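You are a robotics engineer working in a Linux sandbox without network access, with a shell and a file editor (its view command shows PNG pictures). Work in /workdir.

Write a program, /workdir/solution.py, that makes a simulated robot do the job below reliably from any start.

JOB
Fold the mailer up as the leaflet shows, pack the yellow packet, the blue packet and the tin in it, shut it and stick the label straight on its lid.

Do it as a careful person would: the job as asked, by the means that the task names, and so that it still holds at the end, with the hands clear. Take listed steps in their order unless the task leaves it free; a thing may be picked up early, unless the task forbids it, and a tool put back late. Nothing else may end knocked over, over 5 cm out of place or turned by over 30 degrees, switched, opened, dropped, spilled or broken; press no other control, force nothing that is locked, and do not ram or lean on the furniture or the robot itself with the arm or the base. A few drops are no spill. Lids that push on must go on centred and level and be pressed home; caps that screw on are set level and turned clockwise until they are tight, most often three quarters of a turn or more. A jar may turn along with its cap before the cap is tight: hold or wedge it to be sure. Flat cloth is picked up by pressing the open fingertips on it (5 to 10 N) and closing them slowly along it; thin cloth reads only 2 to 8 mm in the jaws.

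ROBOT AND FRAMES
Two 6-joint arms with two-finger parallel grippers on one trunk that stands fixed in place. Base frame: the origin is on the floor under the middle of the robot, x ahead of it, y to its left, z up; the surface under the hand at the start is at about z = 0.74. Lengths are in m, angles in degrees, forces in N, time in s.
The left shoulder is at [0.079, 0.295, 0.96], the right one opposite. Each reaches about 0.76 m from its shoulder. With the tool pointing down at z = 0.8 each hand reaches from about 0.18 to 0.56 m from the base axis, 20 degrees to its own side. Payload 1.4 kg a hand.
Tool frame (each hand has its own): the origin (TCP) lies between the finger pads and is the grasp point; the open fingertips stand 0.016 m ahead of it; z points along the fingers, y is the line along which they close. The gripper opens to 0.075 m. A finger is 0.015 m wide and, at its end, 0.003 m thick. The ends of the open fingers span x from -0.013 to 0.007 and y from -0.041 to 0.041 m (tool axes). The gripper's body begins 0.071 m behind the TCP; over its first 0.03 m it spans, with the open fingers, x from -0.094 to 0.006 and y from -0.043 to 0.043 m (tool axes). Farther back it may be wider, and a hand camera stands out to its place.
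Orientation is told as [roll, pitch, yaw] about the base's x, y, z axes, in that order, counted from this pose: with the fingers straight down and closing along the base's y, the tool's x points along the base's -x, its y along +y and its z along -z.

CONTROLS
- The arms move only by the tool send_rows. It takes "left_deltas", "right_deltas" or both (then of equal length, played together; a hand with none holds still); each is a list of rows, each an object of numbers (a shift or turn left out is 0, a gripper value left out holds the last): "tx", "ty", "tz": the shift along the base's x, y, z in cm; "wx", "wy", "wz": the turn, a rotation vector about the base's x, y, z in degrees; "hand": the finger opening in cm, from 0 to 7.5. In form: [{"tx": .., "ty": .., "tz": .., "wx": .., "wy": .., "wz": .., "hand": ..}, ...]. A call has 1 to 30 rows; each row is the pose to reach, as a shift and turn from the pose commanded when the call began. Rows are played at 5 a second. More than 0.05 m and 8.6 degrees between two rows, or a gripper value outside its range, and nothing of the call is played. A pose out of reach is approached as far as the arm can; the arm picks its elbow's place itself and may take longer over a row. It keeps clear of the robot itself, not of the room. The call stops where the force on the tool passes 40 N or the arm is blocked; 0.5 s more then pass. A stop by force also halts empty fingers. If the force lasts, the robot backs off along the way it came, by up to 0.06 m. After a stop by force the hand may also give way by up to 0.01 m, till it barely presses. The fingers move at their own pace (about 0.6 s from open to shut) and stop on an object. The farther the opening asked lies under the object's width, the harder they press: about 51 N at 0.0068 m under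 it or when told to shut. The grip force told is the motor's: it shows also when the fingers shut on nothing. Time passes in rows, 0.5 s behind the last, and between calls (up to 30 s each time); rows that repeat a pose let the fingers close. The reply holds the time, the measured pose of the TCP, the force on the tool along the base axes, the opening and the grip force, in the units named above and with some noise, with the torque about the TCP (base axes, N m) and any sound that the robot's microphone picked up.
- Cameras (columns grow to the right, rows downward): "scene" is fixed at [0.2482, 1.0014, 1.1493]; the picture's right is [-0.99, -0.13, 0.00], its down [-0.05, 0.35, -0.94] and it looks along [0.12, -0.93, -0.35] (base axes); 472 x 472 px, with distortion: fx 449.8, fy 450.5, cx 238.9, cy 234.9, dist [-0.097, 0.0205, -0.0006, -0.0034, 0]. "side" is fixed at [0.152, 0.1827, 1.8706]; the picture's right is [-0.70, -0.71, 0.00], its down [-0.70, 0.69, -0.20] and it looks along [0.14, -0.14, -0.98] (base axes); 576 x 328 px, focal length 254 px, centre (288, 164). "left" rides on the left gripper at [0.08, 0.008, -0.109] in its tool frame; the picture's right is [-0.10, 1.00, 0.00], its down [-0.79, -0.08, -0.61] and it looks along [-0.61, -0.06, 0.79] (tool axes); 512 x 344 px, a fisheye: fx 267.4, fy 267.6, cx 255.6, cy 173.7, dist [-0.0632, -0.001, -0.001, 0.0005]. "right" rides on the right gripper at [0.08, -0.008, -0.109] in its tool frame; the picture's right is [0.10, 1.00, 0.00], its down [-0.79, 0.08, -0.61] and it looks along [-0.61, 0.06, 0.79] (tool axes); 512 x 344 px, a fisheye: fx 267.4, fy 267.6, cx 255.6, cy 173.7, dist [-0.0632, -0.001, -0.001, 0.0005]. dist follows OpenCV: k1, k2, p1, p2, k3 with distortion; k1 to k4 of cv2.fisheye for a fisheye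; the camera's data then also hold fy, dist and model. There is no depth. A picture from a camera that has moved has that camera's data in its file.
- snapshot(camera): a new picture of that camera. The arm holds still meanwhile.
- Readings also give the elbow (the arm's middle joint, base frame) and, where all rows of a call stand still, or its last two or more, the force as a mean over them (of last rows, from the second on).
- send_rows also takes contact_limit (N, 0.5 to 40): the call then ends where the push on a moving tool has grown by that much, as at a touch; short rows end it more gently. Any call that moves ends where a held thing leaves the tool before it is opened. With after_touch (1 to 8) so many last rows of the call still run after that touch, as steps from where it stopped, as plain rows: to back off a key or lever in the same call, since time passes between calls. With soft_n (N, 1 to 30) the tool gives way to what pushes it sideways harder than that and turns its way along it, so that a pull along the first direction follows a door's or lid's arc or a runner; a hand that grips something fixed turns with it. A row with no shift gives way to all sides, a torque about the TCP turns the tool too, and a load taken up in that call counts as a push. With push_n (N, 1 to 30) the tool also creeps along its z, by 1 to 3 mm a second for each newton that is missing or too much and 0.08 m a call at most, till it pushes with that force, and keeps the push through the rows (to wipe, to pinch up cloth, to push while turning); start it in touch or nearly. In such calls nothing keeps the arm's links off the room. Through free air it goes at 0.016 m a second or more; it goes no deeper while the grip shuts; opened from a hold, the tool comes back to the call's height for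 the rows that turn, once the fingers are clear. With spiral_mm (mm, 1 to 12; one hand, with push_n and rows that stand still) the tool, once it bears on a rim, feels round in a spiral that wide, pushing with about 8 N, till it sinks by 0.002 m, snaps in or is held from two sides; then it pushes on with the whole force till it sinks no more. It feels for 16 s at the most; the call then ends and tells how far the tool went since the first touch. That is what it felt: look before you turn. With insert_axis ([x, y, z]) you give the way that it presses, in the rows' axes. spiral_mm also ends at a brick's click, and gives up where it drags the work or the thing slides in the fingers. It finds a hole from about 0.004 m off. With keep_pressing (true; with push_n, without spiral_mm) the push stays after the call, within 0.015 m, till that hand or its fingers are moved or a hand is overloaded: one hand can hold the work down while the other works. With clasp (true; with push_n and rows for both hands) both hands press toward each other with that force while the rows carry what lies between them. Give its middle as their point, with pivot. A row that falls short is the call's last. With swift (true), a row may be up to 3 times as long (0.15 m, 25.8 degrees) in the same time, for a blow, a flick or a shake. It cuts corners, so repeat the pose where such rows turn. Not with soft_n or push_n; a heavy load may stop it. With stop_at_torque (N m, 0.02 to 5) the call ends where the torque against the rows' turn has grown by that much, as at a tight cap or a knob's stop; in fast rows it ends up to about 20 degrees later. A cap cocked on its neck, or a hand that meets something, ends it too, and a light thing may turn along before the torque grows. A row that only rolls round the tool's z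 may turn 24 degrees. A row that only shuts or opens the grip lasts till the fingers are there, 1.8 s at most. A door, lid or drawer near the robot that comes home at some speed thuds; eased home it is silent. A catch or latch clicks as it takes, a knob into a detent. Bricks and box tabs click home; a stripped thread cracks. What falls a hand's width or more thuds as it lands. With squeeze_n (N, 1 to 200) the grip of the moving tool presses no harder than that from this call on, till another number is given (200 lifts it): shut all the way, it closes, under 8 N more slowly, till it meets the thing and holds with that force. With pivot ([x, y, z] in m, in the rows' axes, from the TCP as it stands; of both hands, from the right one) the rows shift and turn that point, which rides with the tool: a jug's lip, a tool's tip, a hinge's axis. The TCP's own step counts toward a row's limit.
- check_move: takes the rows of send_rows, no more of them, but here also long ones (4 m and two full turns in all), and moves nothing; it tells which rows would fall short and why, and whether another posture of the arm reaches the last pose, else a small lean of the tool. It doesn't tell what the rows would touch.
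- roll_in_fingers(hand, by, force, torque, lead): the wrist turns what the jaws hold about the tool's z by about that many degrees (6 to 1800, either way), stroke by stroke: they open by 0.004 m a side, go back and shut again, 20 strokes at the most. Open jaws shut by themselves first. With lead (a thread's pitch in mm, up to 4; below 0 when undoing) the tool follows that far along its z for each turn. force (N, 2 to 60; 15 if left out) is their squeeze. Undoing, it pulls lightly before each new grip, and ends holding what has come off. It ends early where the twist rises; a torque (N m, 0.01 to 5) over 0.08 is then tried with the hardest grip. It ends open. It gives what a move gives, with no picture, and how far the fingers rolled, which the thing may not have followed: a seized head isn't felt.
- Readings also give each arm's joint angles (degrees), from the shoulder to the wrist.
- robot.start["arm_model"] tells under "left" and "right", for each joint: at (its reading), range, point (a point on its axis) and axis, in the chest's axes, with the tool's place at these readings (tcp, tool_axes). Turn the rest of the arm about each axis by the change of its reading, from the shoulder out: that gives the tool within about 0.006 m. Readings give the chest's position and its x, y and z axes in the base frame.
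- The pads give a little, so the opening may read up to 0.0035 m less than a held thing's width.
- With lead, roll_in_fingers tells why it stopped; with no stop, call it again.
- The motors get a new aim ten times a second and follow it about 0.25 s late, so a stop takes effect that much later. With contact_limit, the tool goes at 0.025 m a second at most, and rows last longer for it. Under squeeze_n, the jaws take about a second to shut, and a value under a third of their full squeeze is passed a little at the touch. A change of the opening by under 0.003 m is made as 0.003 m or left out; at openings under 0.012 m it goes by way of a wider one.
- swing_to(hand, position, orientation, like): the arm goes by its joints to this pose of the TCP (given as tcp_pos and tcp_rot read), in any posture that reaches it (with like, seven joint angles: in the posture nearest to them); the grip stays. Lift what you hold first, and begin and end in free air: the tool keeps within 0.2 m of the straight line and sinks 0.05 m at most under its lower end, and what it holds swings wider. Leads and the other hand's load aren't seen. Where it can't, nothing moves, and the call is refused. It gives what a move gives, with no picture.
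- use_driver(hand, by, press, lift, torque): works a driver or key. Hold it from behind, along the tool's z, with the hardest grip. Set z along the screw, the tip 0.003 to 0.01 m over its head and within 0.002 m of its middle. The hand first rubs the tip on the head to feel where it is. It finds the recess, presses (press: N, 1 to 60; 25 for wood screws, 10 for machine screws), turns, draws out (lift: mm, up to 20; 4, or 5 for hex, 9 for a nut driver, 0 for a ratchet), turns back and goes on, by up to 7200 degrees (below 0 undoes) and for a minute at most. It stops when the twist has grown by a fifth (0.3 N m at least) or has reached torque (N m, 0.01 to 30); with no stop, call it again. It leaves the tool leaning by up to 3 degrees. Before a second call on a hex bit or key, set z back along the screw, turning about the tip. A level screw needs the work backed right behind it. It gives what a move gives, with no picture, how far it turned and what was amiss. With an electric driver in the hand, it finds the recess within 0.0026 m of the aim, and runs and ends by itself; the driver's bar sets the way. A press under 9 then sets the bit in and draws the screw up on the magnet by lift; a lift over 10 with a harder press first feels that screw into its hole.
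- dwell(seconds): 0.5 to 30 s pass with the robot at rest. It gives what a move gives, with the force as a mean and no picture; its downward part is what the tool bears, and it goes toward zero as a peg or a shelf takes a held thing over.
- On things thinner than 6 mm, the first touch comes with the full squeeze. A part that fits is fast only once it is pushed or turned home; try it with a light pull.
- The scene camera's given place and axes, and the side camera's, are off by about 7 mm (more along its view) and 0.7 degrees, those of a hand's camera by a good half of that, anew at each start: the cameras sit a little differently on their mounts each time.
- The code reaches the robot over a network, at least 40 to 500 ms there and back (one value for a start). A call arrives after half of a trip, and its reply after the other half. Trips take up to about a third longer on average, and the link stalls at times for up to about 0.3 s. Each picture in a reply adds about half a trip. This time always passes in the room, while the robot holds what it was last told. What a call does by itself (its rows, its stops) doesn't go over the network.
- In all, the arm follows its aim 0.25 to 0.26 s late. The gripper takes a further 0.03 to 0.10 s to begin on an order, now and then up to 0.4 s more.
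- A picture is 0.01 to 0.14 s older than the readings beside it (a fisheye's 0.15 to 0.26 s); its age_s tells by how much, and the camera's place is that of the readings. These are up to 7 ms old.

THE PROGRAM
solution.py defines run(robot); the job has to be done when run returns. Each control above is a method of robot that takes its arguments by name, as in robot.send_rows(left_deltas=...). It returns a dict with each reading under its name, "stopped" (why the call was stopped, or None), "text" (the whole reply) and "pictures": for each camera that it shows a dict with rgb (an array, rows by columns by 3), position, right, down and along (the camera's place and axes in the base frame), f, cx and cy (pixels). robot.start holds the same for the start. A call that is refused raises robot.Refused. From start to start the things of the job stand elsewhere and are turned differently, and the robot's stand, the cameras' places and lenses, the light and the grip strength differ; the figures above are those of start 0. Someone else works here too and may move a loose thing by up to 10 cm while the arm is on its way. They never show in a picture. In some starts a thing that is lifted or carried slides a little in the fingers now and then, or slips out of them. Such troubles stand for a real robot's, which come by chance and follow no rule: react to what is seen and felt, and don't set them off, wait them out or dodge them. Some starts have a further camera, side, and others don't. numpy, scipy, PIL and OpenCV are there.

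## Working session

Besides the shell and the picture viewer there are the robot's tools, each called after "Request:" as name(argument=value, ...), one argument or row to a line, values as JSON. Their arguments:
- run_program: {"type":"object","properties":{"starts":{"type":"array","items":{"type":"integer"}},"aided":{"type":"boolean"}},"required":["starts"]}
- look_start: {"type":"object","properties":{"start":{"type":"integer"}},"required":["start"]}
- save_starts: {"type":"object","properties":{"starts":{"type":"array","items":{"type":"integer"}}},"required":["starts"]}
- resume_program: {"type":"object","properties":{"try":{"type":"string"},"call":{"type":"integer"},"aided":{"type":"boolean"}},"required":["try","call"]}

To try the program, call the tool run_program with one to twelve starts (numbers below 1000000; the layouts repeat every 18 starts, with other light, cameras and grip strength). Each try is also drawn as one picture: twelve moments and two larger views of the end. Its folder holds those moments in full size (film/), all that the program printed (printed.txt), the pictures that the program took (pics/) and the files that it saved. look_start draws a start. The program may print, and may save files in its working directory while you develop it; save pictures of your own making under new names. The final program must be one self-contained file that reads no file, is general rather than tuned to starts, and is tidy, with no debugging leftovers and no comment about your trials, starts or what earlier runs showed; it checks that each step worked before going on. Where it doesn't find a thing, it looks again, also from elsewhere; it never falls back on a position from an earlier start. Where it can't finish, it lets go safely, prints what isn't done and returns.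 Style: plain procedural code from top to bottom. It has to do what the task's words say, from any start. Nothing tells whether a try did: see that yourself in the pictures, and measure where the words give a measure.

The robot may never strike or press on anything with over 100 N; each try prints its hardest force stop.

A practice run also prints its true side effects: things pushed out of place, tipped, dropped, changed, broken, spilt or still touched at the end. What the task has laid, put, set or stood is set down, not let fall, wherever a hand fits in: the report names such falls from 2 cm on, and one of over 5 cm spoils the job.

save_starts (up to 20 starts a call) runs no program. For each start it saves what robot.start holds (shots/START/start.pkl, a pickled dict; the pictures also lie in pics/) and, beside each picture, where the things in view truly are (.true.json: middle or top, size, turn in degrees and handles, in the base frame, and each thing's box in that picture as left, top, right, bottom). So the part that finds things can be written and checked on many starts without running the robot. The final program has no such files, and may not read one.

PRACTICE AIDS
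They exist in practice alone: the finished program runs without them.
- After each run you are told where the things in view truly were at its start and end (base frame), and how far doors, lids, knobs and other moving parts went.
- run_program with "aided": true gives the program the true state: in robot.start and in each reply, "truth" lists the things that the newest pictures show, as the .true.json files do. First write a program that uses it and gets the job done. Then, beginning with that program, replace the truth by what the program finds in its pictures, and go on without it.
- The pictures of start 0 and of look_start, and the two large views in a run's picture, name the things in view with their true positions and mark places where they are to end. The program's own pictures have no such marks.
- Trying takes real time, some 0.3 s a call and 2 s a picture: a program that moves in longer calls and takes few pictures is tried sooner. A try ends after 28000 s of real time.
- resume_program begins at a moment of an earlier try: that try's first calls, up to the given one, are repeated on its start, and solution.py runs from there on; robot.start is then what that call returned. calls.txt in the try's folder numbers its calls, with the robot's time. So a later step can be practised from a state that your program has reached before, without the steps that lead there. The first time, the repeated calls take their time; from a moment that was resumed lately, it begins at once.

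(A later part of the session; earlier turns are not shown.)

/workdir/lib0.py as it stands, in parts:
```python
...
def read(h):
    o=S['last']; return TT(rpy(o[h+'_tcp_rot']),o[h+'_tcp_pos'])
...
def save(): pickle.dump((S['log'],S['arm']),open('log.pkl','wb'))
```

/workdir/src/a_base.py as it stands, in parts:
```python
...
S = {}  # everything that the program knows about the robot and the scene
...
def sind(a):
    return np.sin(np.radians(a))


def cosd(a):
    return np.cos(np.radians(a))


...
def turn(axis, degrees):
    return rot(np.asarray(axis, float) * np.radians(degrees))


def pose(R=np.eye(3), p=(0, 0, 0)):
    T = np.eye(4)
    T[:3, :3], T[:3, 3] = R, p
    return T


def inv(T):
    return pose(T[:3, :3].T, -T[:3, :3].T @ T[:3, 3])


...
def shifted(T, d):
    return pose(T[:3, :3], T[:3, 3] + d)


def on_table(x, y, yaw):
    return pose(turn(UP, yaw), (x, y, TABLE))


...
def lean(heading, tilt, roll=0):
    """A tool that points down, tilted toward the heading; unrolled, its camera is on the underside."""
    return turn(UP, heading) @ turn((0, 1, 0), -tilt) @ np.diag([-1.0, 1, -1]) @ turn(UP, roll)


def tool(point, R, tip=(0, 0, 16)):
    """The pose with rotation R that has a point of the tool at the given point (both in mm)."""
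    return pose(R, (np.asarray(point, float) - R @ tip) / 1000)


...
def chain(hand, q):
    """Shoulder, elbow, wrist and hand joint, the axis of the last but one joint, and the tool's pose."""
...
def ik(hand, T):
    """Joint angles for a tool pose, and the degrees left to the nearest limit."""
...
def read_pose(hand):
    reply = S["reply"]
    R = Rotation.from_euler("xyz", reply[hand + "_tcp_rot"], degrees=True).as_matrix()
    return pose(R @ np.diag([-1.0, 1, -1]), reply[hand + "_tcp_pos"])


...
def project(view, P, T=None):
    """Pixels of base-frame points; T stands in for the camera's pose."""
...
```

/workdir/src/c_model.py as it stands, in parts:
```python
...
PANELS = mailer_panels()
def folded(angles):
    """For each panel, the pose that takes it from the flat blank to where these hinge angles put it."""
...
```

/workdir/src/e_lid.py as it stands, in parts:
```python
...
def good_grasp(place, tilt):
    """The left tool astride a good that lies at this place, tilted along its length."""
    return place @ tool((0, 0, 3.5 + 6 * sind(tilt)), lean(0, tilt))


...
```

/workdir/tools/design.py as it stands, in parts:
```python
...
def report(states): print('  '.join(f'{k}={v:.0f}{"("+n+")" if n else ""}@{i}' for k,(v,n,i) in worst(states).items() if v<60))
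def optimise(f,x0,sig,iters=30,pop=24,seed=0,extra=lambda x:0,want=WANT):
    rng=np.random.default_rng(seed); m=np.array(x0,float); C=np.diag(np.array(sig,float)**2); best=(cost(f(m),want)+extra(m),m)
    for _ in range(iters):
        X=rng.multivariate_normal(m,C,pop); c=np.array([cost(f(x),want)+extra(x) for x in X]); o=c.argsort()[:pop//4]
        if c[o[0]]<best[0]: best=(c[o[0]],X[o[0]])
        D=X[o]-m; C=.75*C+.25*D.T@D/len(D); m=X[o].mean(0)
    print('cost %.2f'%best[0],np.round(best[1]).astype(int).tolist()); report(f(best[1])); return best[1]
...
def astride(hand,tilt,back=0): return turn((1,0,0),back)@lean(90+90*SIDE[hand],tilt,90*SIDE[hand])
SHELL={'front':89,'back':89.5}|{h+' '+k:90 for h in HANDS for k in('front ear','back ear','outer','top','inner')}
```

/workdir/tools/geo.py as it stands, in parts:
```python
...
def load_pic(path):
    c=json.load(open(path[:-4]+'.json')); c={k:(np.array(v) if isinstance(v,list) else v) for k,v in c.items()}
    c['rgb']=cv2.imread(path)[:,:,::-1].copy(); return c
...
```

```bash
cd /workdir; cat src/b_blank.py; cat tools/design.py tools/tracer.py; cat tmp/t3.py
```

```text
# ---------------------------------------------------------------- the flat blank

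CARD = 0.0027
HALF_OUTLINE = [
    (10, -126), (87.3, -126), (87.3, -124), (113, -123), (137.5, -108), (137.5, -55.5), (164, -55.5), (164, -52),
    (170.5, -51), (241.5, -48), (241.5, -37), (244, -36), (244, -19), (241.5, -18), (241.5, 18), (244, 19), (244, 36),
    (241.5, 37), (241.5, 48), (170.5, 51), (164, 52), (164, 55.5), (137.5, 55.5), (137.5, 108), (113, 123), (87.3, 124),
    (82, 128), (95, 133), (110, 141), (125, 153), (138, 166), (143.5, 175), (143.5, 202), (80, 224), (79.3, 231),
    (75, 232), (75, 278), (72, 287), (65, 294.5), (55, 297.5)]
OUTLINE = np.array(HALF_OUTLINE + [(-x, y) for x, y in HALF_OUTLINE[::-1]]) / 1000
CELL = 0.005
GRID = np.stack(np.meshgrid(np.arange(-0.15, 1.05, CELL), np.arange(-0.75, 0.8, CELL), [TABLE], indexing="ij"), -1)[:, :, 0]


def along_edges(polygon, spacing):
    """Points along an anticlockwise polygon, with the direction of the edge at each."""
    points, directions = [], []
    for a, b in zip(polygon, np.roll(polygon, -1, 0)):
        count = int(np.linalg.norm(b - a) / spacing)
        points += [a + (b - a) * (i + 0.5) / count for i in range(count)]
        directions += [unit(b - a)] * count
    return np.array(points), np.array(directions)


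def pink_evidence(view):
    """The table from above: +1 where it shows pink, -1 where it shows something else, 0 where it is hidden."""
    pixels = project(view, GRID)
    seen = sample(view["light"], pixels) > 0.5 * np.percentile(view["light"], 70)
    return (np.clip((sample(view["pink"], pixels) - 0.17) * 12, -1, 1) * seen).astype(np.float32)


def search_blank(views):
    """The blank's rough pose, and the share of it that the pictures show pink."""
    evidence = np.clip(sum(map(pink_evidence, views)), -1, 1)
    half, best = 66, (-np.inf, None)
    for yaw in range(0, 360, 4):
        shape = np.zeros((2 * half + 1,) * 2, np.float32)
        corners = OUTLINE @ turn(UP, yaw)[:2, :2].T / CELL + half
        cv2.fillPoly(shape, [np.round(corners[:, ::-1] * 16).astype(np.int32)], 1, shift=4)
        rim = cv2.dilate(shape, np.ones((9, 9))) - shape
        scores = cv2.matchTemplate(evidence, shape - 0.7 * rim, cv2.TM_CCORR)
        i, j = np.unravel_index(scores.argmax(), scores.shape)
        if scores[i, j] > best[0]:
            share = (shape * (evidence[i:i + 2 * half + 1, j:j + 2 * half + 1] > 0)).sum() / shape.sum()
            best = (scores[i, j], on_table(*GRID[i + half, j + half, :2], yaw), share)
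    return best[1:]


def pink_edges(view, pixels, normals, reach):
    """How far along each normal the picture turns from pink to plain, and whether it does."""
    steps = np.arange(-reach - 3, reach + 3.1, 0.5)
    probe = pixels[:, None] + normals[:, None] * steps[:, None]
    pink, light = sample(view["pink"], probe, np.nan), sample(view["light"], probe)
    drop = np.nan_to_num(pink[:, 4:-8] - pink[:, 8:-4])
    drop *= (light[:, 12:] > 0.7 * light[:, :-12]) & (pink[:, :-12] > 0.2) & (pink[:, 12:] < 0.17) & (light[:, :-12] > 35)
    rows, j = np.arange(len(drop)), np.clip(drop.argmax(1), 1, drop.shape[1] - 2)
    before, peak, after = drop[rows, j - 1], drop[rows, j], drop[rows, j + 1]
    fine = np.clip(0.5 * (before - after) / np.minimum(before - 2 * peak + after, -1e-6), -1, 1)
    return steps[6:-6][j] + 0.5 * fine, peak > 0.08


def image_normals(view, points, tangents, outward, T=None):
    pixels = project(view, points, T)
    t = project(view, points + tangents * 1e-3, T) - pixels
    normals = t[:, ::-1] * [1, -1] / (np.linalg.norm(t, axis=1, keepdims=True) + 1e-9)
    flip = ((project(view, points + outward * 1e-3, T) - pixels) * normals).sum(1) < 0
    normals[flip] *= -1
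    return pixels, normals


def fit_blank(view, blank):
    """The camera's pose in the blank's frame from the outline, with its weight matrix; None if it does not fit."""
    points, tangents = along_edges(OUTLINE, 0.004)
    keep = (abs(points[:, 0]) > 0.011) | (points[:, 1] > 0)
    points = np.c_[points, np.full(len(points), CARD / 2)][keep]
    tangents = np.c_[tangents, np.zeros(len(tangents))][keep]
    T = inv(blank) @ view["pose"]
    for reach in (24, 16, 10, 6, 4, 3):
        pixels, normals = image_normals(view, points, tangents, np.cross(tangents, UP), T)
        offsets, good = pink_edges(view, pixels, normals, reach)
        if good.sum() < 100:
            return None
        target = (pixels + normals * offsets[:, None])[good]

        def misfit(x):
            errors = ((project(view, points[good], T @ nudge(x)) - target) * normals[good]).sum(1)
            return np.r_[errors, x[3:] * 50]

        fit = least_squares(misfit, np.zeros(6), loss="soft_l1", f_scale=reach / 6, x_scale=0.01, max_nfev=8)
        T = T @ nudge(fit.x)
    if np.median(abs(fit.fun)) > 0.55:
        return None
    spread = np.linalg.inv(fit.jac.T @ fit.jac) * 1.0 ** 2 + np.diag([0.002] * 3 + [0.0006] * 3) ** 2
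    return T, np.linalg.cholesky(np.linalg.inv(spread)).T


# ---------------------------------------------------------------- calibration of the arms on the blank

def solve_calibration(shots, blanks):
    """Joint offsets, camera mounts and the blank's poses that explain all shots; returns the last shot's misfit."""
    prior = np.tile(np.r_[np.radians([1.5, 1.5, 1.5, 3, 2, 3]), np.radians([0.4] * 3), [0.004] * 3], 2)

    def misfit(x):
        errors = [x[:24] / prior]
        for hand, q, T, weight, index in shots:
            arm = x[12 * HANDS.index(hand):][:12]
            D = inv(on_table(*x[24 + 3 * index:][:3]) @ T) @ camera_pose(hand, q, arm[:6], arm[6:])
            errors.append(weight @ np.r_[cv2.Rodrigues(D[:3, :3])[0].ravel(), D[:3, 3]])
        return np.concatenate(errors)

    start = np.concatenate([np.r_[S["offset"][h], S["mount"][h]] for h in HANDS] + [flat(b) for b in blanks])
    scale = np.r_[prior, [0.01, 0.01, 1] * len(blanks)]
    fit = least_squares(misfit, start, x_scale=scale, max_nfev=8)
    return fit.x, np.linalg.norm(fit.fun[-6:])


def keep_calibration(x, blanks):
    for i, hand in enumerate(HANDS):
        S["aim"][hand] = fk(hand, ik(hand, S["aim"][hand])[0] - S["offset"][hand] + x[12 * i:12 * i + 6])
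        S["offset"][hand], S["mount"][hand] = x[12 * i:12 * i + 6], x[12 * i + 6:12 * i + 12]
    blanks[:] = [on_table(*b) for b in x[24:].reshape(-1, 3)]
    S["box"] = blanks[-1]


def parked(hand):
    return pose(axes((0.25, 0, -1), (-1, 0, 0)), (0.3, -0.42 * SIDE[hand], 0.98))


def calibration_poses(hand, count):
    """Varied, reachable poses in free air from which the hand's camera sees the blank."""
    rng = np.random.default_rng(1)
    middle = apply(S["box"], (0, 0.05, 0))
    out = unit((middle - shoulder(hand)) * [1, 1, 0])
    found = []
    for _ in range(1500):
        z = turn(UP, rng.uniform(-100, 100)) @ out * np.tan(np.radians(rng.uniform(0, 50))) - UP
        R = axes(z, turn(UP, rng.uniform(-105, 105)) @ -out)
        sight = R @ unit((-0.4, 0, 0.9))
        if sight[2] > -0.6:
            continue
        camera = middle + sight * rng.uniform(0.22, 0.3) / sight[2] + np.r_[rng.uniform(-0.04, 0.04, 2), 0]
        T = pose(R, camera - R @ (0.08, 0, -0.109))
        q, margin = ik(hand, T)
        lowest = apply(T, [(0, 0.04, 0.016), (0, -0.04, 0.016), (-0.094, 0, -0.06), (0.1, 0, -0.11)])
        if margin > 12 and lowest[:, 2].min() > TABLE + 0.11 and 0.22 < lowest[:, 0].min() and lowest[:, 0].max() < 0.57:
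            if (lowest[:, 1] * SIDE[hand]).max() < 0.2:
                found.append((q, T))
    if len(found) < count:
        raise Failed("no place to look at the blank from")
    joints = np.array([q for q, _ in found]) * [2, 1.5, 1, 1, 1, 0.7]
    chosen = [int(np.linalg.norm(joints - joints.mean(0), axis=1).argmin())]
    while len(chosen) < count:
        chosen.append(int(np.linalg.norm(joints[:, None] - joints[chosen], axis=2).min(1).argmax()))
    order = chosen[:1]
    while len(order) < count:
        order.append(min(set(chosen) - set(order), key=lambda i: abs(joints[i] - joints[order[-1]]).max()))
    return [found[i][1] for i in order]


def glide(hand, T, grip=None):
    """Through free air, by the joints, never lower than the lower end."""
    floor = min(S["aim"][hand][2, 3], T[2, 3])
    path = [shifted(P, UP * max(0, floor - P[2, 3])) for P in joint_path(hand, S["aim"][hand], T)]
    return go(hand, path, grip, rest=4)


def calibrate():
    """Find the blank, and learn from pictures of it how far each arm's readings are off."""
    move({h: joint_path(h, S["aim"][h], parked(h)) for h in HANDS}, {h: OPEN for h in HANDS})
    S["box"], share = search_blank([look("scene"), look("left"), look("right")])
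    if share < 0.4:
        S["box"] = on_table(0.42, 0, -90)
    shots, blanks = [], []
    for hand in HANDS:
        for T in calibration_poses(hand, 8):
            glide(hand, T)
            view = look(hand)
            guess = S["box"]
            fit = fit_blank(view, guess) if any(s[0] == hand for s in shots) else None
            if fit is None:
                guess = search_blank([view])[0]
                fit = fit_blank(view, guess)
            if fit is None:
                print("#DBG no fit")
                continue
            blanks += [] if blanks else [guess]
            x, misfit = solve_calibration(shots + [(hand, view["joints"], *fit, len(blanks) - 1)], blanks)
            if misfit > 7:  # the blank has been moved
                blanks.append(on_table(*flat(view["pose"] @ inv(fit[0]))))
                x, misfit = solve_calibration(shots + [(hand, view["joints"], *fit, len(blanks) - 1)], blanks)
            shots.append((hand, view["joints"], *fit, len(blanks) - 1))
            keep_calibration(x, blanks)
            print("#DBG cal", hand, round(misfit, 1), len(blanks), np.round(np.degrees(S["offset"][hand]), 1), np.round(flat(S["box"]), 4))
        glide(hand, parked(hand))
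        if sum(s[0] == hand for s in shots) < 5:
            raise Failed("the blank was not seen well enough")
"""offline clearance model. from design import *"""
import glob,sys,numpy as np
exec(''.join(open(f).read() for f in sorted(glob.glob('/workdir/src/?_*.py'))))
from scipy.spatial import ConvexHull
np.set_printoptions(precision=1,suppress=True,linewidth=200)
S.update(offset={h:np.zeros(6) for h in HANDS})
LEV=[(16,-7,2),(0,-20,5),(-15,-33,9),(-35,-50,17),(-55,-90,22),(-62,-90,22)]  # z, xmin, thickness
def _hull(V):
    V=np.array(V,float); H=ConvexHull(V); E=np.unique(np.round(H.equations,6),axis=0)
    pts=[]
    for tri in H.simplices:
        a,b,c=V[tri]; n=int(max(np.linalg.norm(b-a),np.linalg.norm(c-a),np.linalg.norm(c-b))/14)+1
        pts+=[a+(b-a)*i/n+(c-a)*j/n for i in range(n+1) for j in range(n+1-i)]
    pts=np.array(pts); _,i=np.unique(np.round(pts/9),axis=0,return_index=True)
    return V,E,np.r_[V,pts[i]]
def _box(x,y,z): return [(a,b,c) for a in x for b in y for c in z]
FING={s:[_hull([(x,s*y,z) for z,x0,t in pr for x in (x0,6) for y in (0,t)]) for pr in (LEV[0:3],LEV[2:4],LEV[3:6])] for s in (1,-1)}
BODY=[_hull(_box((-94,6),(-43,43),(-62,-90))),_hull([(-44+30*np.cos(a),30*np.sin(a),z) for a in np.arange(8)*np.pi/4 for z in (-88,-190)]),
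      _hull(_box((-20,70),(-14,14),(-110,-126))),_hull(_box((66,100),(-24,24),(-100,-132)))]
def parts(w): return [(V,E,P,np.array([0,s*w/2,0])) for s in (1,-1) for V,E,P in FING[s]]+[(V,E,P,np.zeros(3)) for V,E,P in BODY]
def sdf(T,w,P,skip=0):
    """mm distance of base points P (m) from gripper at T, opening w mm; skip=1 leaves out the last 31 mm of the fingers, 2 the last 51"""
    Q=(P-T[:3,3])@T[:3,:3]*1000; d=np.full(len(Q),999.)
    for i,(V,E,_,o) in enumerate(parts(w)):
        if i<6 and i%3<skip: continue
        d=np.minimum(d,((Q-o)@E[:,:3].T+E[:,3]).max(1))
    return d
_pc={}
def gpoints(T,w,verts=False):
    k=(round(w),verts)
    if k not in _pc: _pc[k]=np.vstack([(V if verts else P)+o for V,E,P,o in parts(w)])/1000
    return apply(T,_pc[k])
def links(h,T):
    p=chain(h,ik(h,T)[0])[0]; return [(p[0],p[1],.042),(p[1],p[2],.038),(p[2],p[3],.038)]
def capd(L,P):
    d=np.full(len(P),999.)
    for a,b,r in L:
        t=np.clip((P-a)@(b-a)/((b-a)@(b-a)),0,1); d=np.minimum(d,(np.linalg.norm(P-a-t[:,None]*(b-a),axis=1)-r)*1000)
    return d
def _samples(poly):
    poly=np.array(poly,np.float32); P=[*poly]+[a+(b-a)*s for a,b in zip(poly,np.roll(poly,-1,0)) for s in np.arange(0,1,5/np.linalg.norm(b-a))]
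    lo,hi=poly.min(0),poly.max(0)
    P+=[(x,y) for x in np.arange(lo[0]+6,hi[0],12) for y in np.arange(lo[1]+6,hi[1],12) if cv2.pointPolygonTest(poly,(float(x),float(y)),False)>0]
    return np.c_[np.array(P)/1000,np.full(len(P),CARD/2)]
SAMP={n:_samples(p[3]) for n,p in PANELS.items()}
def check(box,angles,hands,touch={},extra=None):
    """hands: {h:(T,w mm)}; touch: {h:{panel: skip level}} -> dict of clearances (mm) and joint margins (deg)"""
    F=folded(angles); out={}
    PP={n:apply(box@F[n],SAMP[n]) for n in PANELS}; allp=np.vstack(list(PP.values())); idx=np.cumsum([0]+[len(v) for v in PP.values()])
    L={h:links(h,T) for h,(T,w) in hands.items()}
    for h,(T,w) in hands.items():
        d=np.minimum(sdf(T,w,allp),capd(L[h][1:],allp))-1.35; best=(999,'')
        for i,n in enumerate(PP):
            m=d[idx[i]:idx[i+1]].min(); k=touch.get(h,{}).get(n,0)
            if k==.5:
                sel=((PP[n]-T[:3,3])@T[:3,2])<0.003; m=sdf(T,w,PP[n][sel]).min()-1.35+7 if sel.any() else 99
            elif k: m=99 if k>2 else sdf(T,w,PP[n],k).min()-1.35+(4 if k==1 else 0)
            if m<best[0]: best=(m,n)
        out[h[0]+' card']=best
        V=gpoints(T,w,True); far=((V-T[:3,3])@T[:3,2])<-0.03
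        out[h[0]+' table']=(min((V[far,2].min()-TABLE)*1000,min((min(a[2],b[2])-r-TABLE)*1000 for a,b,r in L[h][1:])),'')
        P=np.vstack([V]+[[b] for a,b,r in L[h][1:]]); r=np.r_[np.zeros(len(V)),.04,.04]
        e=np.c_[P[:,0]-.145,abs(P[:,1])-.45,abs(P[:,2]-.865)-.03]; out[h[0]+' plate']=((np.linalg.norm(np.maximum(e,0),axis=1)+np.minimum(e.max(1),0)-r).min()*1000,'')
        q,m=ik(h,T); out[h[0]+' joint']=(m,'q%d'%(np.minimum(q-LIMITS[:,0],LIMITS[:,1]-q).argmin()+1) if q[2]+BEND-.3>np.radians(m)+1e-6 else 'far')
        if extra is not None: out[h[0]+' extra']=(min(sdf(T,w,extra).min(),capd(L[h][1:],extra).min()),'')
    if len(hands)==2:
        (a,(Ta,wa)),(b,(Tb,wb))=hands.items(); Pa,Pb=gpoints(Ta,wa),gpoints(Tb,wb)
        C=np.vstack([np.linspace(p,q,8) for p,q,r in L[b]])
        out['hands']=(min(sdf(Ta,wa,Pb).min(),capd(L[a],Pb).min(),capd(L[b],Pa).min(),capd(L[a],C).min()-40),'')
    return out
WANT={'card':10,'table':12,'plate':42,'joint':14,'hands':55,'extra':20}
def worst(states):
    W={}
    for i,s in enumerate(states):
        for k,(v,n) in check(*s).items():
            if k not in W or v<W[k][0]: W[k]=(v,n,i)
    return W
def cost(states,want=WANT):
    c=0
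    for s in states:
        for k,(v,n) in check(*s).items():
            w=want[k.split()[-1]]; c+=max(0,1-v/w)**2+0.01*np.exp(-np.clip(v/w,0,9))
    return c
def report(states): print('  '.join(f'{k}={v:.0f}{"("+n+")" if n else ""}@{i}' for k,(v,n,i) in worst(states).items() if v<60))
def optimise(f,x0,sig,iters=30,pop=24,seed=0,extra=lambda x:0,want=WANT):
    rng=np.random.default_rng(seed); m=np.array(x0,float); C=np.diag(np.array(sig,float)**2); best=(cost(f(m),want)+extra(m),m)
    for _ in range(iters):
        X=rng.multivariate_normal(m,C,pop); c=np.array([cost(f(x),want)+extra(x) for x in X]); o=c.argsort()[:pop//4]
        if c[o[0]]<best[0]: best=(c[o[0]],X[o[0]])
        D=X[o]-m; C=.75*C+.25*D.T@D/len(D); m=X[o].mean(0)
    print('cost %.2f'%best[0],np.round(best[1]).astype(int).tolist()); report(f(best[1])); return best[1]
def draw(states,name='/workdir/tmp/a.png',eye=(1,0.0,0.75),size=330,k=520,cols=4):
    ims=[]; R=axes(-np.array(eye,float),cross(-np.array(eye,float),UP)*1.0)
    for box,angles,hands,*_ in states:
        F=folded(angles); c=box[:3,3]+[0,0,.08]; polys=[]
        for n,p in PANELS.items(): polys.append((apply(box@F[n],np.c_[np.array(p[3])/1000,np.zeros(len(p[3]))]),(190,160,250),0))
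        for h,(T,w) in hands.items():
            for V,E,P,o in parts(w): polys.append((apply(T,(V+o)/1000),(200,120,60) if h=='left' else (60,170,60),1))
            for a,b,r in links(h,T)[1:]: polys.append((np.vstack([p+r*np.array([np.cos(t)*R[:,0]+np.sin(t)*R[:,1] for t in np.arange(8)*np.pi/4]) for p in (a,b)]),(210,210,210),1))
        im=np.full((size,size,3),255,np.uint8)
        for P,col,hull in sorted(polys,key=lambda p:-(p[0].mean(0)@R[:,2])+(0 if p[0][:,2].max()>TABLE+.005 else -9)):
            px=(((P-c)@R)[:,:2]*k+size/2).astype(np.int32); px=cv2.convexHull(px) if hull else px
            cv2.fillPoly(im,[px],col); cv2.polylines(im,[px],True,(0,0,0))
        ims.append(im)
    ims+=[ims[0]*0]*(-len(ims)%cols); cv2.imwrite(name,np.vstack([np.hstack(ims[i:i+cols]) for i in range(0,len(ims),cols)]))
LAB={0:(0.346,-0.384,-119),2:(0.405,-0.336,-126),5:(0.266,-0.317,-97),9:(0.372,-0.199,-118),10:(0.268,-0.288,-102),11:(.467,-.322,-115),13:(0.399,-0.279,-112),15:(.566,-.298,-123),16:(0.425,-0.234,-127),17:(.532,-.321,-107)}
def feeder(s):
    T=on_table(*LAB[s]); return apply(T,np.array([(x,y,.077) for x in np.linspace(-.06,.06,7) for y in np.linspace(-.021,.097,7)]+[(x,-.045,.077) for x in (-.03,0,.03)]+[(-.06,y,z) for y in np.linspace(-.021,.097,7) for z in (.01,.04)]))
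FEED=np.vstack([feeder(s) for s in (9,10,13,15,16)])
def spatula(heading,psi,phi,sigma,sgn):
    fwd=np.array([cosd(heading),sind(heading),0]); R=axes(-UP,sgn*cross(fwd,-UP))
    return turn(UP,sgn*psi)@R@turn((1,0,0),-sgn*phi)@turn((0,1,0),-sigma)
def grasp(angles,panel,x,y,heading,roll): return folded(angles)[panel]@tool((x,y,1.35),lean(heading,90,roll),(0,0,0))

def astride(hand,tilt,back=0): return turn((1,0,0),back)@lean(90+90*SIDE[hand],tilt,90*SIDE[hand])
SHELL={'front':89,'back':89.5}|{h+' '+k:90 for h in HANDS for k in('front ear','back ear','outer','top','inner')}
"""trace.py: run solution.py on the ideal robot, recording all true waypoints; check(angles_fn) gives clearances"""
import sys,io,contextlib,os
sys.path.insert(0,'/workdir/tools')
import design as D
import numpy as np
def record(patch=None):
    os.chdir('/workdir/tmp'); g={}; exec(open('/workdir/solution.py').read(),g); S=g['S']; log=[]; tag=['start']
    class Fake:
        start={}; Refused=Exception
        def reply(s):
            r=dict(S['reply']); r['stopped']=None; r['text']=''; r={k:v for k,v in r.items() if 'out of reach' not in k}
            for h in g['HANDS']:
                T=g['fk'](h,g['ik'](h,S['aim'][h])[0]-S['offset'][h])
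                r[h+'_tcp_pos']=T[:3,3]; r[h+'_tcp_rot']=g['Rotation'].from_matrix(T[:3,:3]@np.diag([-1.,1,-1])).as_euler('xyz',degrees=True)
                r[h+'_grip_width']=max(S['grip'][h],2.5)/1000
            return r
        def send_rows(s,**k): return s.reply()
        def dwell(s,**k): return s.reply()
        def snapshot(s,**k): return {}
    g['look']=lambda n:None; g['sync']=lambda:None; g['checkpoint']=lambda n:None
    g['sh']=lambda h,t='':log.append(t)
    move=g['move']
    def move2(paths,grips=None,**o):
        S['grip'].update(grips or {}); cur={h:(S['aim'][h],S['grip'][h]) for h in g['HANDS']}
        for i in range(max(map(len,paths.values()))):
            nxt=dict(cur)
            for h,p in paths.items():
                e=p[min(i,len(p)-1)]; e=e if isinstance(e,tuple) else (e,0); nxt[h]=(e[0],e[2] if len(e)>2 else cur[h][1])
            n=int(max(max(g['gap'](cur[h][0],nxt[h][0])[0]/.02,g['gap'](cur[h][0],nxt[h][0])[1]/8) for h in cur))+1
            for s in np.arange(1,n+1)/n: log.append((S['box'].copy(),{h:(g['between'](cur[h][0],nxt[h][0],s),cur[h][1]+(nxt[h][1]-cur[h][1])*s) for h in cur}))
            cur=nxt
        return move(paths,None,**o)
    g['move']=move2
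    if patch: patch(g)
    with contextlib.redirect_stdout(io.StringIO()): g['run'](Fake())
    seg=[];cur=[]
    for e in log:
        if isinstance(e,str): seg.append((e,cur)); cur=[]
        else: cur.append(e)
    return [s for s in seg+[('end',cur)] if s[1]]
def show(fn,patch=None):
    """fn(tag)->(angles,touch)"""
    for tag,st in record(patch):
        a,t=fn(tag); print('%-10s'%tag,end=' '); D.report([(b,a,h,t) for b,h in st])
import sys; sys.path.insert(0,'/workdir/tools')
from tracer import *
a=dict(D.SHELL); n=[0]
def fn(tag):
    t={'left':{},'right':{}}
    if tag in('lid','tuck','tucked') or (tag in('wing','winged','front') and 'right wing' not in a) or tag=='front': t['left']|={'lid':3,'left wing':3}
    if tag in('tuck','tucked'): t['right']['tuck']=3
    if tag in('wing','winged'):
        a['tuck']=75; h='left' if 'right wing' in a else 'right'; t[h][h+' wing']=3; t['right']['front']=3
        if tag=='winged': a[h+' wing']=90
    if tag=='front': t['right']['front']=3
    if tag.startswith(('over','shut','pressed')):
        t['left']|={'lid':3,'tuck':3}; t['right']['front']=3
        if ' ' in tag: a['lid']=int(tag.split()[1]); a['tuck']=117 if a['lid']<70 else 90
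    return dict(a),t
show(fn)
```

```bash
cd /workdir; python3 -c "
from PIL import Image
im=[Image.open('runs/054_start5/film/'+n).convert('RGB') for n in ('02_542s.png','04_571s.png')]
print(im[0].size)
w,h=im[0].size
o=Image.new('RGB',(1500,900))
for i,a in enumerate(im): o.paste(a.crop((int(w*.3),int(h*.1),int(w*.8),int(h*.7))).resize((750,900),Image.LANCZOS),(750*i,0))
o.save('tmp/v.png')"; ls runs/054_start5/pics
```

```text
(640, 400)
282_scene.json
282_scene.png
283_side.json
283_side.png
361_scene.json
361_scene.png
```

View /workdir/tmp/v.png

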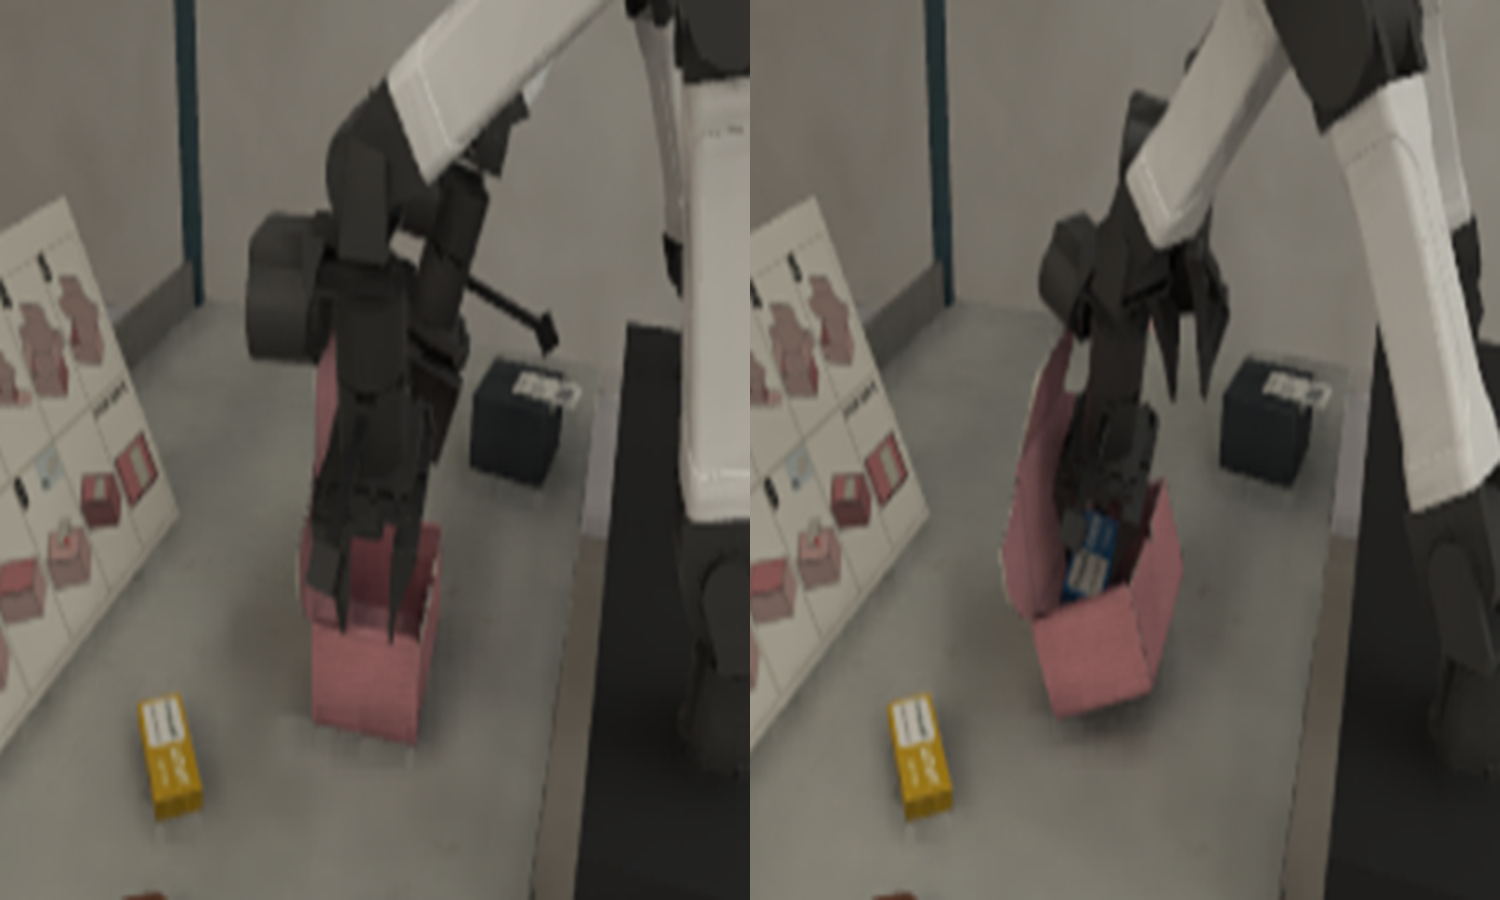

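```bash
cd /workdir; cat tools/geo.py; python3 -c "
import json; d=json.load(open('runs/054_start5/pics/282_scene.json')); print(d)
d=json.load(open('runs/054_start5/pics/283_side.json')); print(d)"; ls runs/054_start5; ls shots/5 shots/5/pics
```

```text
import numpy as np, cv2, json, pickle, glob
from scipy.spatial.transform import Rotation as Rot
def load_pic(path):
    c=json.load(open(path[:-4]+'.json')); c={k:(np.array(v) if isinstance(v,list) else v) for k,v in c.items()}
    c['rgb']=cv2.imread(path)[:,:,::-1].copy(); return c
def cam_pose(c):
    R=np.stack([c['right'],c['down'],c['along']],1); U,_,V=np.linalg.svd(R); return U@V,np.array(c['position'],float)
def proj_cam(c,P):
    x,y,z=P[...,0],P[...,1],P[...,2]; fx=c['f']; fy=c.get('fy',fx); m=c.get('model')
    if m=='fisheye':
        r=np.hypot(x,y)+1e-12; t=np.arctan2(r,z); k=c['dist']; t2=t*t
        s=t*(1+t2*(k[0]+t2*(k[1]+t2*(k[2]+t2*k[3]))))/r; u,v=x*s,y*s
    else:
        z=np.maximum(z,1e-6); u,v=x/z,y/z
        if m=='radial':
            k1,k2,p1,p2,k3=c['dist']; r2=u*u+v*v; s=1+r2*(k1+r2*(k2+r2*k3))
            u,v=u*s+2*p1*u*v+p2*(r2+2*u*u),v*s+p1*(r2+2*v*v)+2*p2*u*v
    return np.stack([fx*u+c['cx'],fy*v+c['cy']],-1)
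def project(c,P,pose=None):
    R,p=pose if pose is not None else cam_pose(c)
    return proj_cam(c,(np.asarray(P)-p)@R)
def Rz(d): return Rot.from_euler('z',d,degrees=True).as_matrix()
def truth(s):
    th={}
    for f in glob.glob(f'/workdir/shots/{s}/pics/*.true.json'):
        for x in json.load(open(f))['things']:
            n=x['name']
            if n=='packet' and n in th and th[n]['centre']!=x['centre']: n='packet2'
            th[n]=x
    return th
{'position': [0.165, 0.9901, 1.2656], 'right': [-0.9429, -0.333, 0.0], 'down': [-0.1503, 0.4256, -0.8923], 'along': [0.2971, -0.8414, -0.4514], 'f': 463.4, 'cx': 238.9, 'cy': 234.9, 'fy': 464.1, 'dist': [-0.097, 0.0205, -0.0006, -0.0034, 0], 'model': 'radial', 'age_s': 0.024}
{'position': [0.1918, -0.1106, 1.8719], 'right': [0.9002, -0.4354, 0.0], 'down': [-0.4289, -0.8866, -0.1732], 'along': [0.0754, 0.1559, -0.9849], 'f': 231.3, 'cx': 288.0, 'cy': 164.0, 'age_s': 0.027}
calls.txt
ck_lwing.pkl
ck_packed.pkl
ck_rwing.pkl
ck_tuck.pkl
film
film.png
pics
printed.txt
solution.py
shots/5:
pics
start.pkl

shots/5/pics:
000_left.json
000_left.png
000_left.true.json
000_right.json
000_right.png
000_right.true.json
000_scene.json
000_scene.png
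000_scene.true.json
000_side.json
000_side.png
000_side.true.json
```

```bash
cd /workdir; cat > tmp/ov.py <<'E'
import sys; sys.path.insert(0,'/workdir/tools')
import design as D, geo, pickle, numpy as np, cv2
out=[]
for s in map(int,sys.argv[1:]):
    st=pickle.load(open(f'/workdir/shots/{s}/start.pkl','rb')); c=geo.load_pic(f'/workdir/shots/{s}/pics/000_scene.png')
    h='left' if c['position'][1]>0 else 'right'
    D.S['reply']=st; T=D.read_pose(h); q=D.ik(h,T)[0]; p,sw,_=D.chain(h,q)
    k=5; im=cv2.resize(np.clip((c['rgb']/255.)**.6*255,0,255).astype(np.uint8),None,fx=k,fy=k,interpolation=cv2.INTER_CUBIC)[:,:,::-1].copy()
    P=lambda x:tuple(((geo.project(c,x)+.5)*k).astype(int))
    for a,b in zip(p,p[1:]): cv2.line(im,P(a),P(b),(0,255,0))
    for t in np.arange(-.12,.121,.02):
        for u in np.arange(-.06,.13,.02): cv2.circle(im,P(p[3]+sw*t+u*D.UP),2,(0,0,255) if abs(t)>1e-6 and abs(u)>1e-6 else (0,255,255),-1)
    cv2.circle(im,P(T[:3,3]),3,(255,0,0),-1)
    x,y=P(p[3]); out.append(np.pad(im,((400,400),(400,400),(0,0)))[y:y+800,x+50:x+750]); print(h,sw,np.degrees(q),c['position'])
cv2.imwrite('/workdir/tmp/v.png',np.hstack(out))
E
python3 tmp/ov.py 5 0
```

```text
left [ 1.  -0.2  0. ] [ 9.9  4.9 99.8 75.1 89.7 10.1] [0.2 1.  1.3]
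left [ 1.  -0.3  0. ] [15.2 12.2 88.9 78.6 90.4 15.3] [0.2 1.  1.1]
```

View /workdir/tmp/v.png

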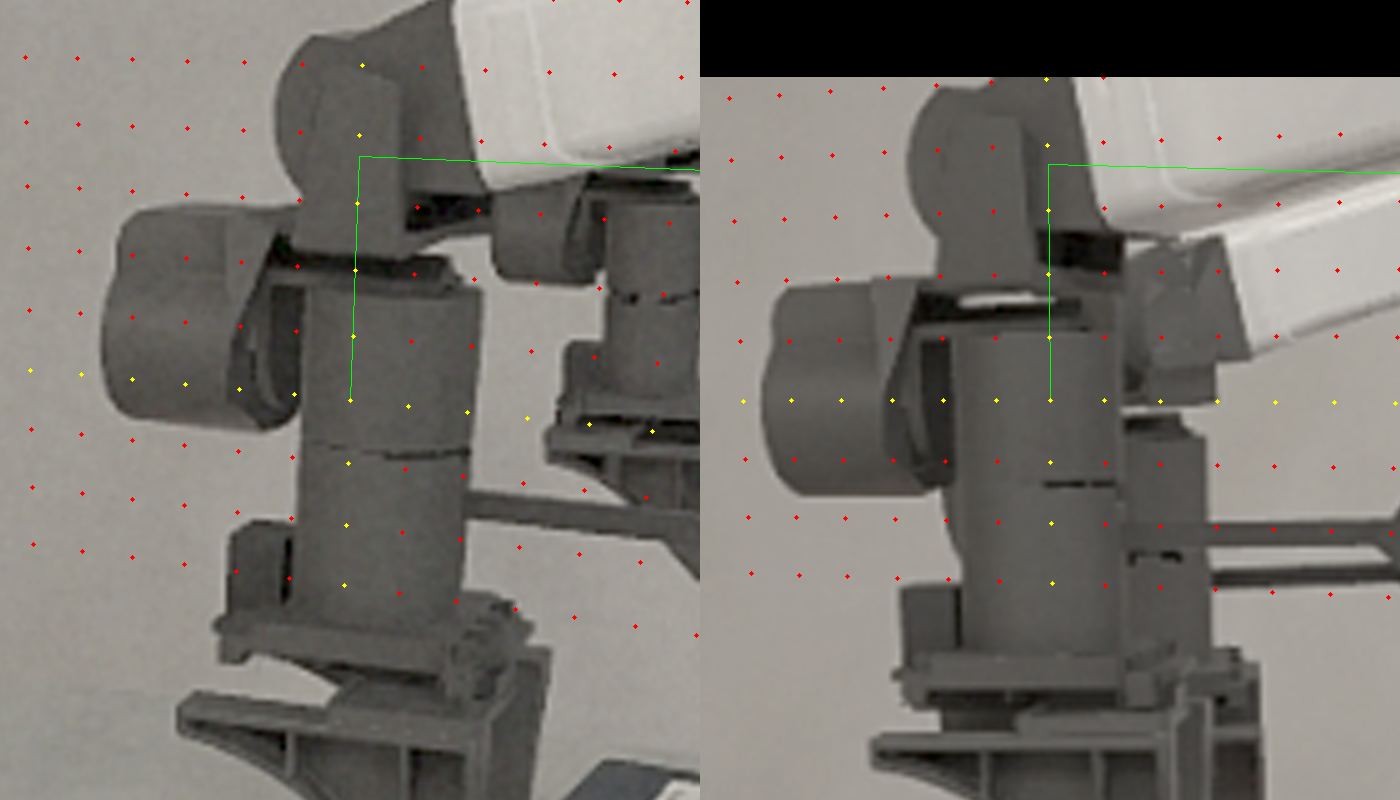

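```bash
cd /workdir
python3 - <<'E'
s=open('tools/design.py').read()
s=s.replace("p=chain(h,ik(h,T)[0])[0]; return [(p[0],p[1],.042),(p[1],p[2],.038),(p[2],p[3],.038)]","p,w,_=chain(h,ik(h,T)[0]); return [(p[0],p[1],.042),(p[1],p[2],.038),(p[2],p[3],.038),(p[3]+.05*w,p[3]+.066*w,.038)]")
s=s.replace("r=np.r_[np.zeros(len(V)),.04,.04]","r=np.r_[np.zeros(len(V)),.04,.04,.04]")
open('tools/design.py','w').write(s)
E
cat tmp/t2.py; cat tmp/d8.py; python3 tmp/t3.py 2>&1 | cut -c1-220
```

```text
import sys; sys.path.insert(0,'/workdir/tools')
from tracer import *
def fn(tag):
    a={'front':88,'back':90,'right front ear':90,'right back ear':90,'right outer':90,'right top':90,'right inner':90}
    side=lambda h:{h+' '+k:3 for k in('outer','top','inner','front ear','back ear')}
    return a,{'right':side('right'),'left':side('left')|({'lid':3,'tuck':3,'left wing':3} if tag in('free','hold') else {})}
for P in eval(sys.argv[1]):
    print(P); show(fn,lambda g:g.update(PLACE=P))
import sys; sys.path.insert(0,'/workdir/tools')
from design import *
box=on_table(.40,.116,-84)
def geo(phi,tau,rl,rt):
    u=np.array([-sind(phi),cosd(phi)]); n=np.array([cosd(phi),sind(phi)]); H=np.array([54,74.5]); C=H+104.6*u
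    v=np.array([-sind(phi+tau),cosd(phi+tau)]); m=np.array([cosd(phi+tau),sind(phi+tau)])
    return C-rl*u+1.5*n, C+rt*v+1.5*m, C+66*v
def pinch(phi,tau,rl,rt,x,side,roll):
    a,b,_=geo(phi,tau,rl,rt); d=a-b; w=np.linalg.norm(d); tilt=np.degrees(np.arctan2(d[1],d[0]))
    R=turn((1,0,0),tilt)@lean(0,side,roll)
    return box@tool((x,*(a+b)/2),R),w,tilt
for rl,rt in ((30,38),(20,40),(25,45)):
  for side,roll in ((0,0),(20,0),(35,0),(20,180)):
    print('rl,rt',rl,rt,'side',side,roll)
    for phi in (0,20,40,52,60):
        T,w,tilt=pinch(phi,117,rl,rt,-10,side,roll)
        print('  phi',phi,'w %.0f tilt %.0f'%(w,tilt),geo(phi,117,rl,rt)[2],end=' '); report([(box,SHELL|{'lid':phi,'tuck':117,'left wing':90,'right wing':90},{'left':(T,w)},{'left':{'lid':.5,'tuck':.5}})])
picked     l card=4(left top)@0  l table=50@0  l plate=41@5  l joint=28(q3)@6  r card=39(tuck)@18  r joint=42(q4)@27
set        l card=-33(tuck)@46  l table=55@46  l plate=42@5  l joint=17(q6)@24  r joint=42(q4)@0
packed     l card=-35(tuck)@2  l table=55@0  l joint=17(q6)@20  r joint=42(q4)@0
picked     l card=26(left wing)@6  l table=52@14  l joint=19(q6)@0  r joint=42(q4)@0
set        l card=-34(tuck)@34  l joint=17(q6)@14  r joint=42(q4)@0
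packed     l card=-35(tuck)@1  l joint=17(q6)@19  r joint=42(q4)@0
picked     l card=51(left wing)@9  l table=52@42  l joint=20(q6)@42  r joint=42(q4)@0
set        l card=-34(tuck)@61  l joint=17(q6)@41  r joint=42(q4)@0
packed     l card=-33(tuck)@0  l joint=17(q6)@18  r joint=42(q4)@0
lid        l card=30(tuck)@40  l joint=19(q4)@33  r joint=42(q4)@0
tuck       l card=30(tuck)@0  l joint=31(q6)@0  r card=20(right wing)@23  r joint=28(far)@13
tucked     l card=30(tuck)@0  l joint=31(q6)@0  r card=29(right wing)@0  r joint=25(q4)@11
wing       l card=30(tuck)@0  l joint=31(q6)@0  r card=13(lid)@27  r joint=27(q4)@6
winged     l card=30(tuck)@0  l joint=31(q6)@0  r card=16(lid)@0  r joint=27(q5)@14
front      l card=30(tuck)@0  l joint=31(q6)@0  r card=-2(right wing)@8  r table=49@15  r joint=29(q5)@0
wing       l card=13(lid)@54  l joint=10(q6)@30  r card=2(right wing)@0  r table=49@0  r joint=48(q5)@0  hands=59@52
winged     l card=16(lid)@0  l joint=18(q4)@14  r card=2(right wing)@0  r table=49@0  r joint=48(q5)@0  hands=59@1
over       l card=34(left wing)@21  l joint=18(q4)@0  r card=2(right wing)@0  r table=49@0  r joint=40(q5)@11
shut 3     l card=39(left wing)@0  l joint=42(q4)@0  r joint=40(q5)@0
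shut 20    l card=44(left wing)@0  l joint=41(q4)@0  r joint=40(q5)@0
shut 40    l card=40(front)@2  l joint=50(q4)@0  r joint=40(q5)@0
shut 50    l card=29(front)@1  l joint=39(q3)@1  r joint=40(q5)@0
shut 60    l card=16(front)@1  l joint=28(q3)@1  r joint=40(q5)@0
shut 61    l card=11(front)@0  l joint=27(q3)@0  r joint=40(q5)@0
shut 72    l card=16(front)@0  l joint=25(q3)@0  r joint=40(q5)@0
shut 82    l card=20(front)@0  l joint=26(q3)@0  r joint=40(q5)@0
shut 90    l card=22(front)@0  l joint=27(q3)@0  r joint=40(q5)@0
pressed    l card=22(front)@0  l joint=27(q3)@0  r joint=40(q5)@0
shut       l card=20(front)@2  l joint=27(q3)@0  r joint=40(q5)@0
```

```bash
cd /workdir; cat > tmp/d9.py <<'E'
import sys; sys.path.insert(0,'/workdir/tools')
from design import *
boxes=[on_table(.396,.123,-85),on_table(.41,.11,-80)]
def lid(a): return SHELL|{'lid':a}
def f(x):
    st=[]
    for box in boxes:
      L=(box@tool((-87.5,17,25),astride('left',0,40)),14)
      for a in (12,-30,-78):
        h,t,r=(np.interp(a,(-78,12),(x[i+3],x[i])) for i in range(3))
        u,n=np.array([0,-sind(a),cosd(a)]),np.array([0,cosd(a),sind(a)])
        st.append((box,lid(min(a,0)),{'right':(box@tool(np.array([45,54,74.5])+75*u-3*n,lean(h,t,r)),0),'left':L},{'right':{'lid':1},'left':{k:3 for k in PANELS if k!='lid' and k!='tuck'}}))
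    return st
optimise(f,[130,55,0,130,50,0],[15,10,30]*2,iters=12)
for a in (-45,-30,0,30):
  for tilt in (54,64,74):
    print(a,tilt,end=' ')
    st=[]
    for box in boxes:
        F=folded(lid(a))['lid']@inv(folded(lid(0))['lid']); G=F@tool((-66,54,126),lean(0,tilt,180))
        st+=[(box,lid(a),{'left':(box@shifted(G,-G[:3,2]*b),60)},{'left':{'lid':3,'left wing':3}}) for b in (0,.095)]
    report(st)
E
python3 tmp/d9.py
```

```text
cost 0.05 [140, 75, 3, 130, 48, 14]
r card=12(tuck)@4  r joint=38(q4)@0  l card=10(lid)@3  l table=50@0  l joint=31(q3)@0
-45 54 l card=30(tuck)@2  l table=53@0  l joint=-45(q4)@1
-45 64 l card=36(tuck)@2  l table=39@0  l joint=-47(q4)@1
-45 74 l card=30(left outer)@0  l table=23@0  l joint=-39(q4)@1
-30 54 l card=30(tuck)@0  l joint=-30(q4)@1
-30 64 l card=36(tuck)@0  l table=50@0  l joint=-25(q4)@1
-30 74 l card=30(left outer)@0  l table=35@0  l joint=-25(q4)@1
0 54 l card=30(tuck)@0  l joint=14(q4)@1
0 64 l card=36(tuck)@0  l joint=8(q4)@1
0 74 l card=30(left top)@0  l table=57@0  l joint=-4(q4)@1
30 54 l card=15(left top)@0  l joint=26(q6)@2
30 64 l card=11(left outer)@0  l table=50@0  l joint=20(q5)@3
30 74 l card=7(left top)@2  l table=35@0  l joint=11(q4)@1
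```

```bash
cd /workdir; cat > tmp/d9.py <<'E'
import sys; sys.path.insert(0,'/workdir/tools')
from design import *
boxes=[on_table(.396,.123,-85),on_table(.41,.11,-80),on_table(.39,.11,-86)]
def lid(a): return SHELL|{'lid':a}
for a in (-20,-25,-30,-35,-40):
  for tilt in (18,30,42):
    print(a,tilt,end=' ')
    report([(box,lid(a),{'left':(good_grasp(box@pose(p=(x/1000,0,z/1000)),tilt),50)},{'left':{k:3 for k in PANELS if k not in('lid','tuck','left wing','right wing')}}) for box in boxes for x,z in((-250,35),(-175,35),(-175,92),(-90,92),(0,92),(0,50),(0,3))])
for a in (-45,-38,-30):
  for ta,y in ((0,88),(-8,86),(-15,84)):
    print(a,ta,end=' ')
    st=[]
    for box in boxes:
        G=tool((-66,y,118),turn((1,0,0),ta)@lean(0,54,180))
        st+=[(box,lid(a),{'left':(box@shifted(G,-G[:3,2]*b),75)},{}) for b in (0,.03,.06,.085)]
    report(st)
E
python3 tmp/d9.py
```

```text
-20 18 l card=6(tuck)@6  l table=55@6  l joint=17(q6)@0
-20 30 l card=4(tuck)@6  l table=51@6  l joint=9(q6)@0
-20 42 l card=-1(tuck)@6  l table=30@6  l joint=-1(q6)@0
-25 18 l card=6(lid)@6  l table=55@6  l joint=17(q6)@0
-25 30 l card=6(lid)@13  l table=51@6  l joint=9(q6)@0
-25 42 l card=6(lid)@6  l table=30@6  l joint=-1(q6)@0
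-30 18 l card=6(lid)@6  l table=55@6  l joint=17(q6)@0
-30 30 l card=6(lid)@13  l table=51@6  l joint=9(q6)@0
-30 42 l card=6(lid)@6  l table=30@6  l joint=-1(q6)@0
-35 18 l card=6(lid)@6  l table=55@6  l joint=17(q6)@0
-35 30 l card=6(lid)@13  l table=51@6  l joint=9(q6)@0
-35 42 l card=6(lid)@6  l table=30@6  l joint=-1(q6)@0
-40 18 l card=6(lid)@6  l table=55@6  l joint=17(q6)@0
-40 30 l card=6(lid)@13  l table=51@6  l joint=9(q6)@0
-40 42 l card=6(lid)@6  l table=30@6  l joint=-1(q6)@0
-45 0 l card=1(left wing)@0  l joint=15(q4)@3
-45 -8 l card=4(left wing)@1  l joint=5(q4)@3
-45 -15 l card=5(left wing)@0  l joint=-4(q4)@3
-38 0 l card=5(left wing)@0  l joint=15(q4)@3
-38 -8 l card=4(left wing)@0  l joint=5(q4)@3
-38 -15 l card=3(left wing)@0  l joint=-4(q4)@3
-30 0 l card=2(left wing)@0  l joint=15(q4)@3
-30 -8 l card=1(left wing)@8  l joint=5(q4)@3
-30 -15 l card=1(left wing)@8  l joint=-4(q4)@3
```

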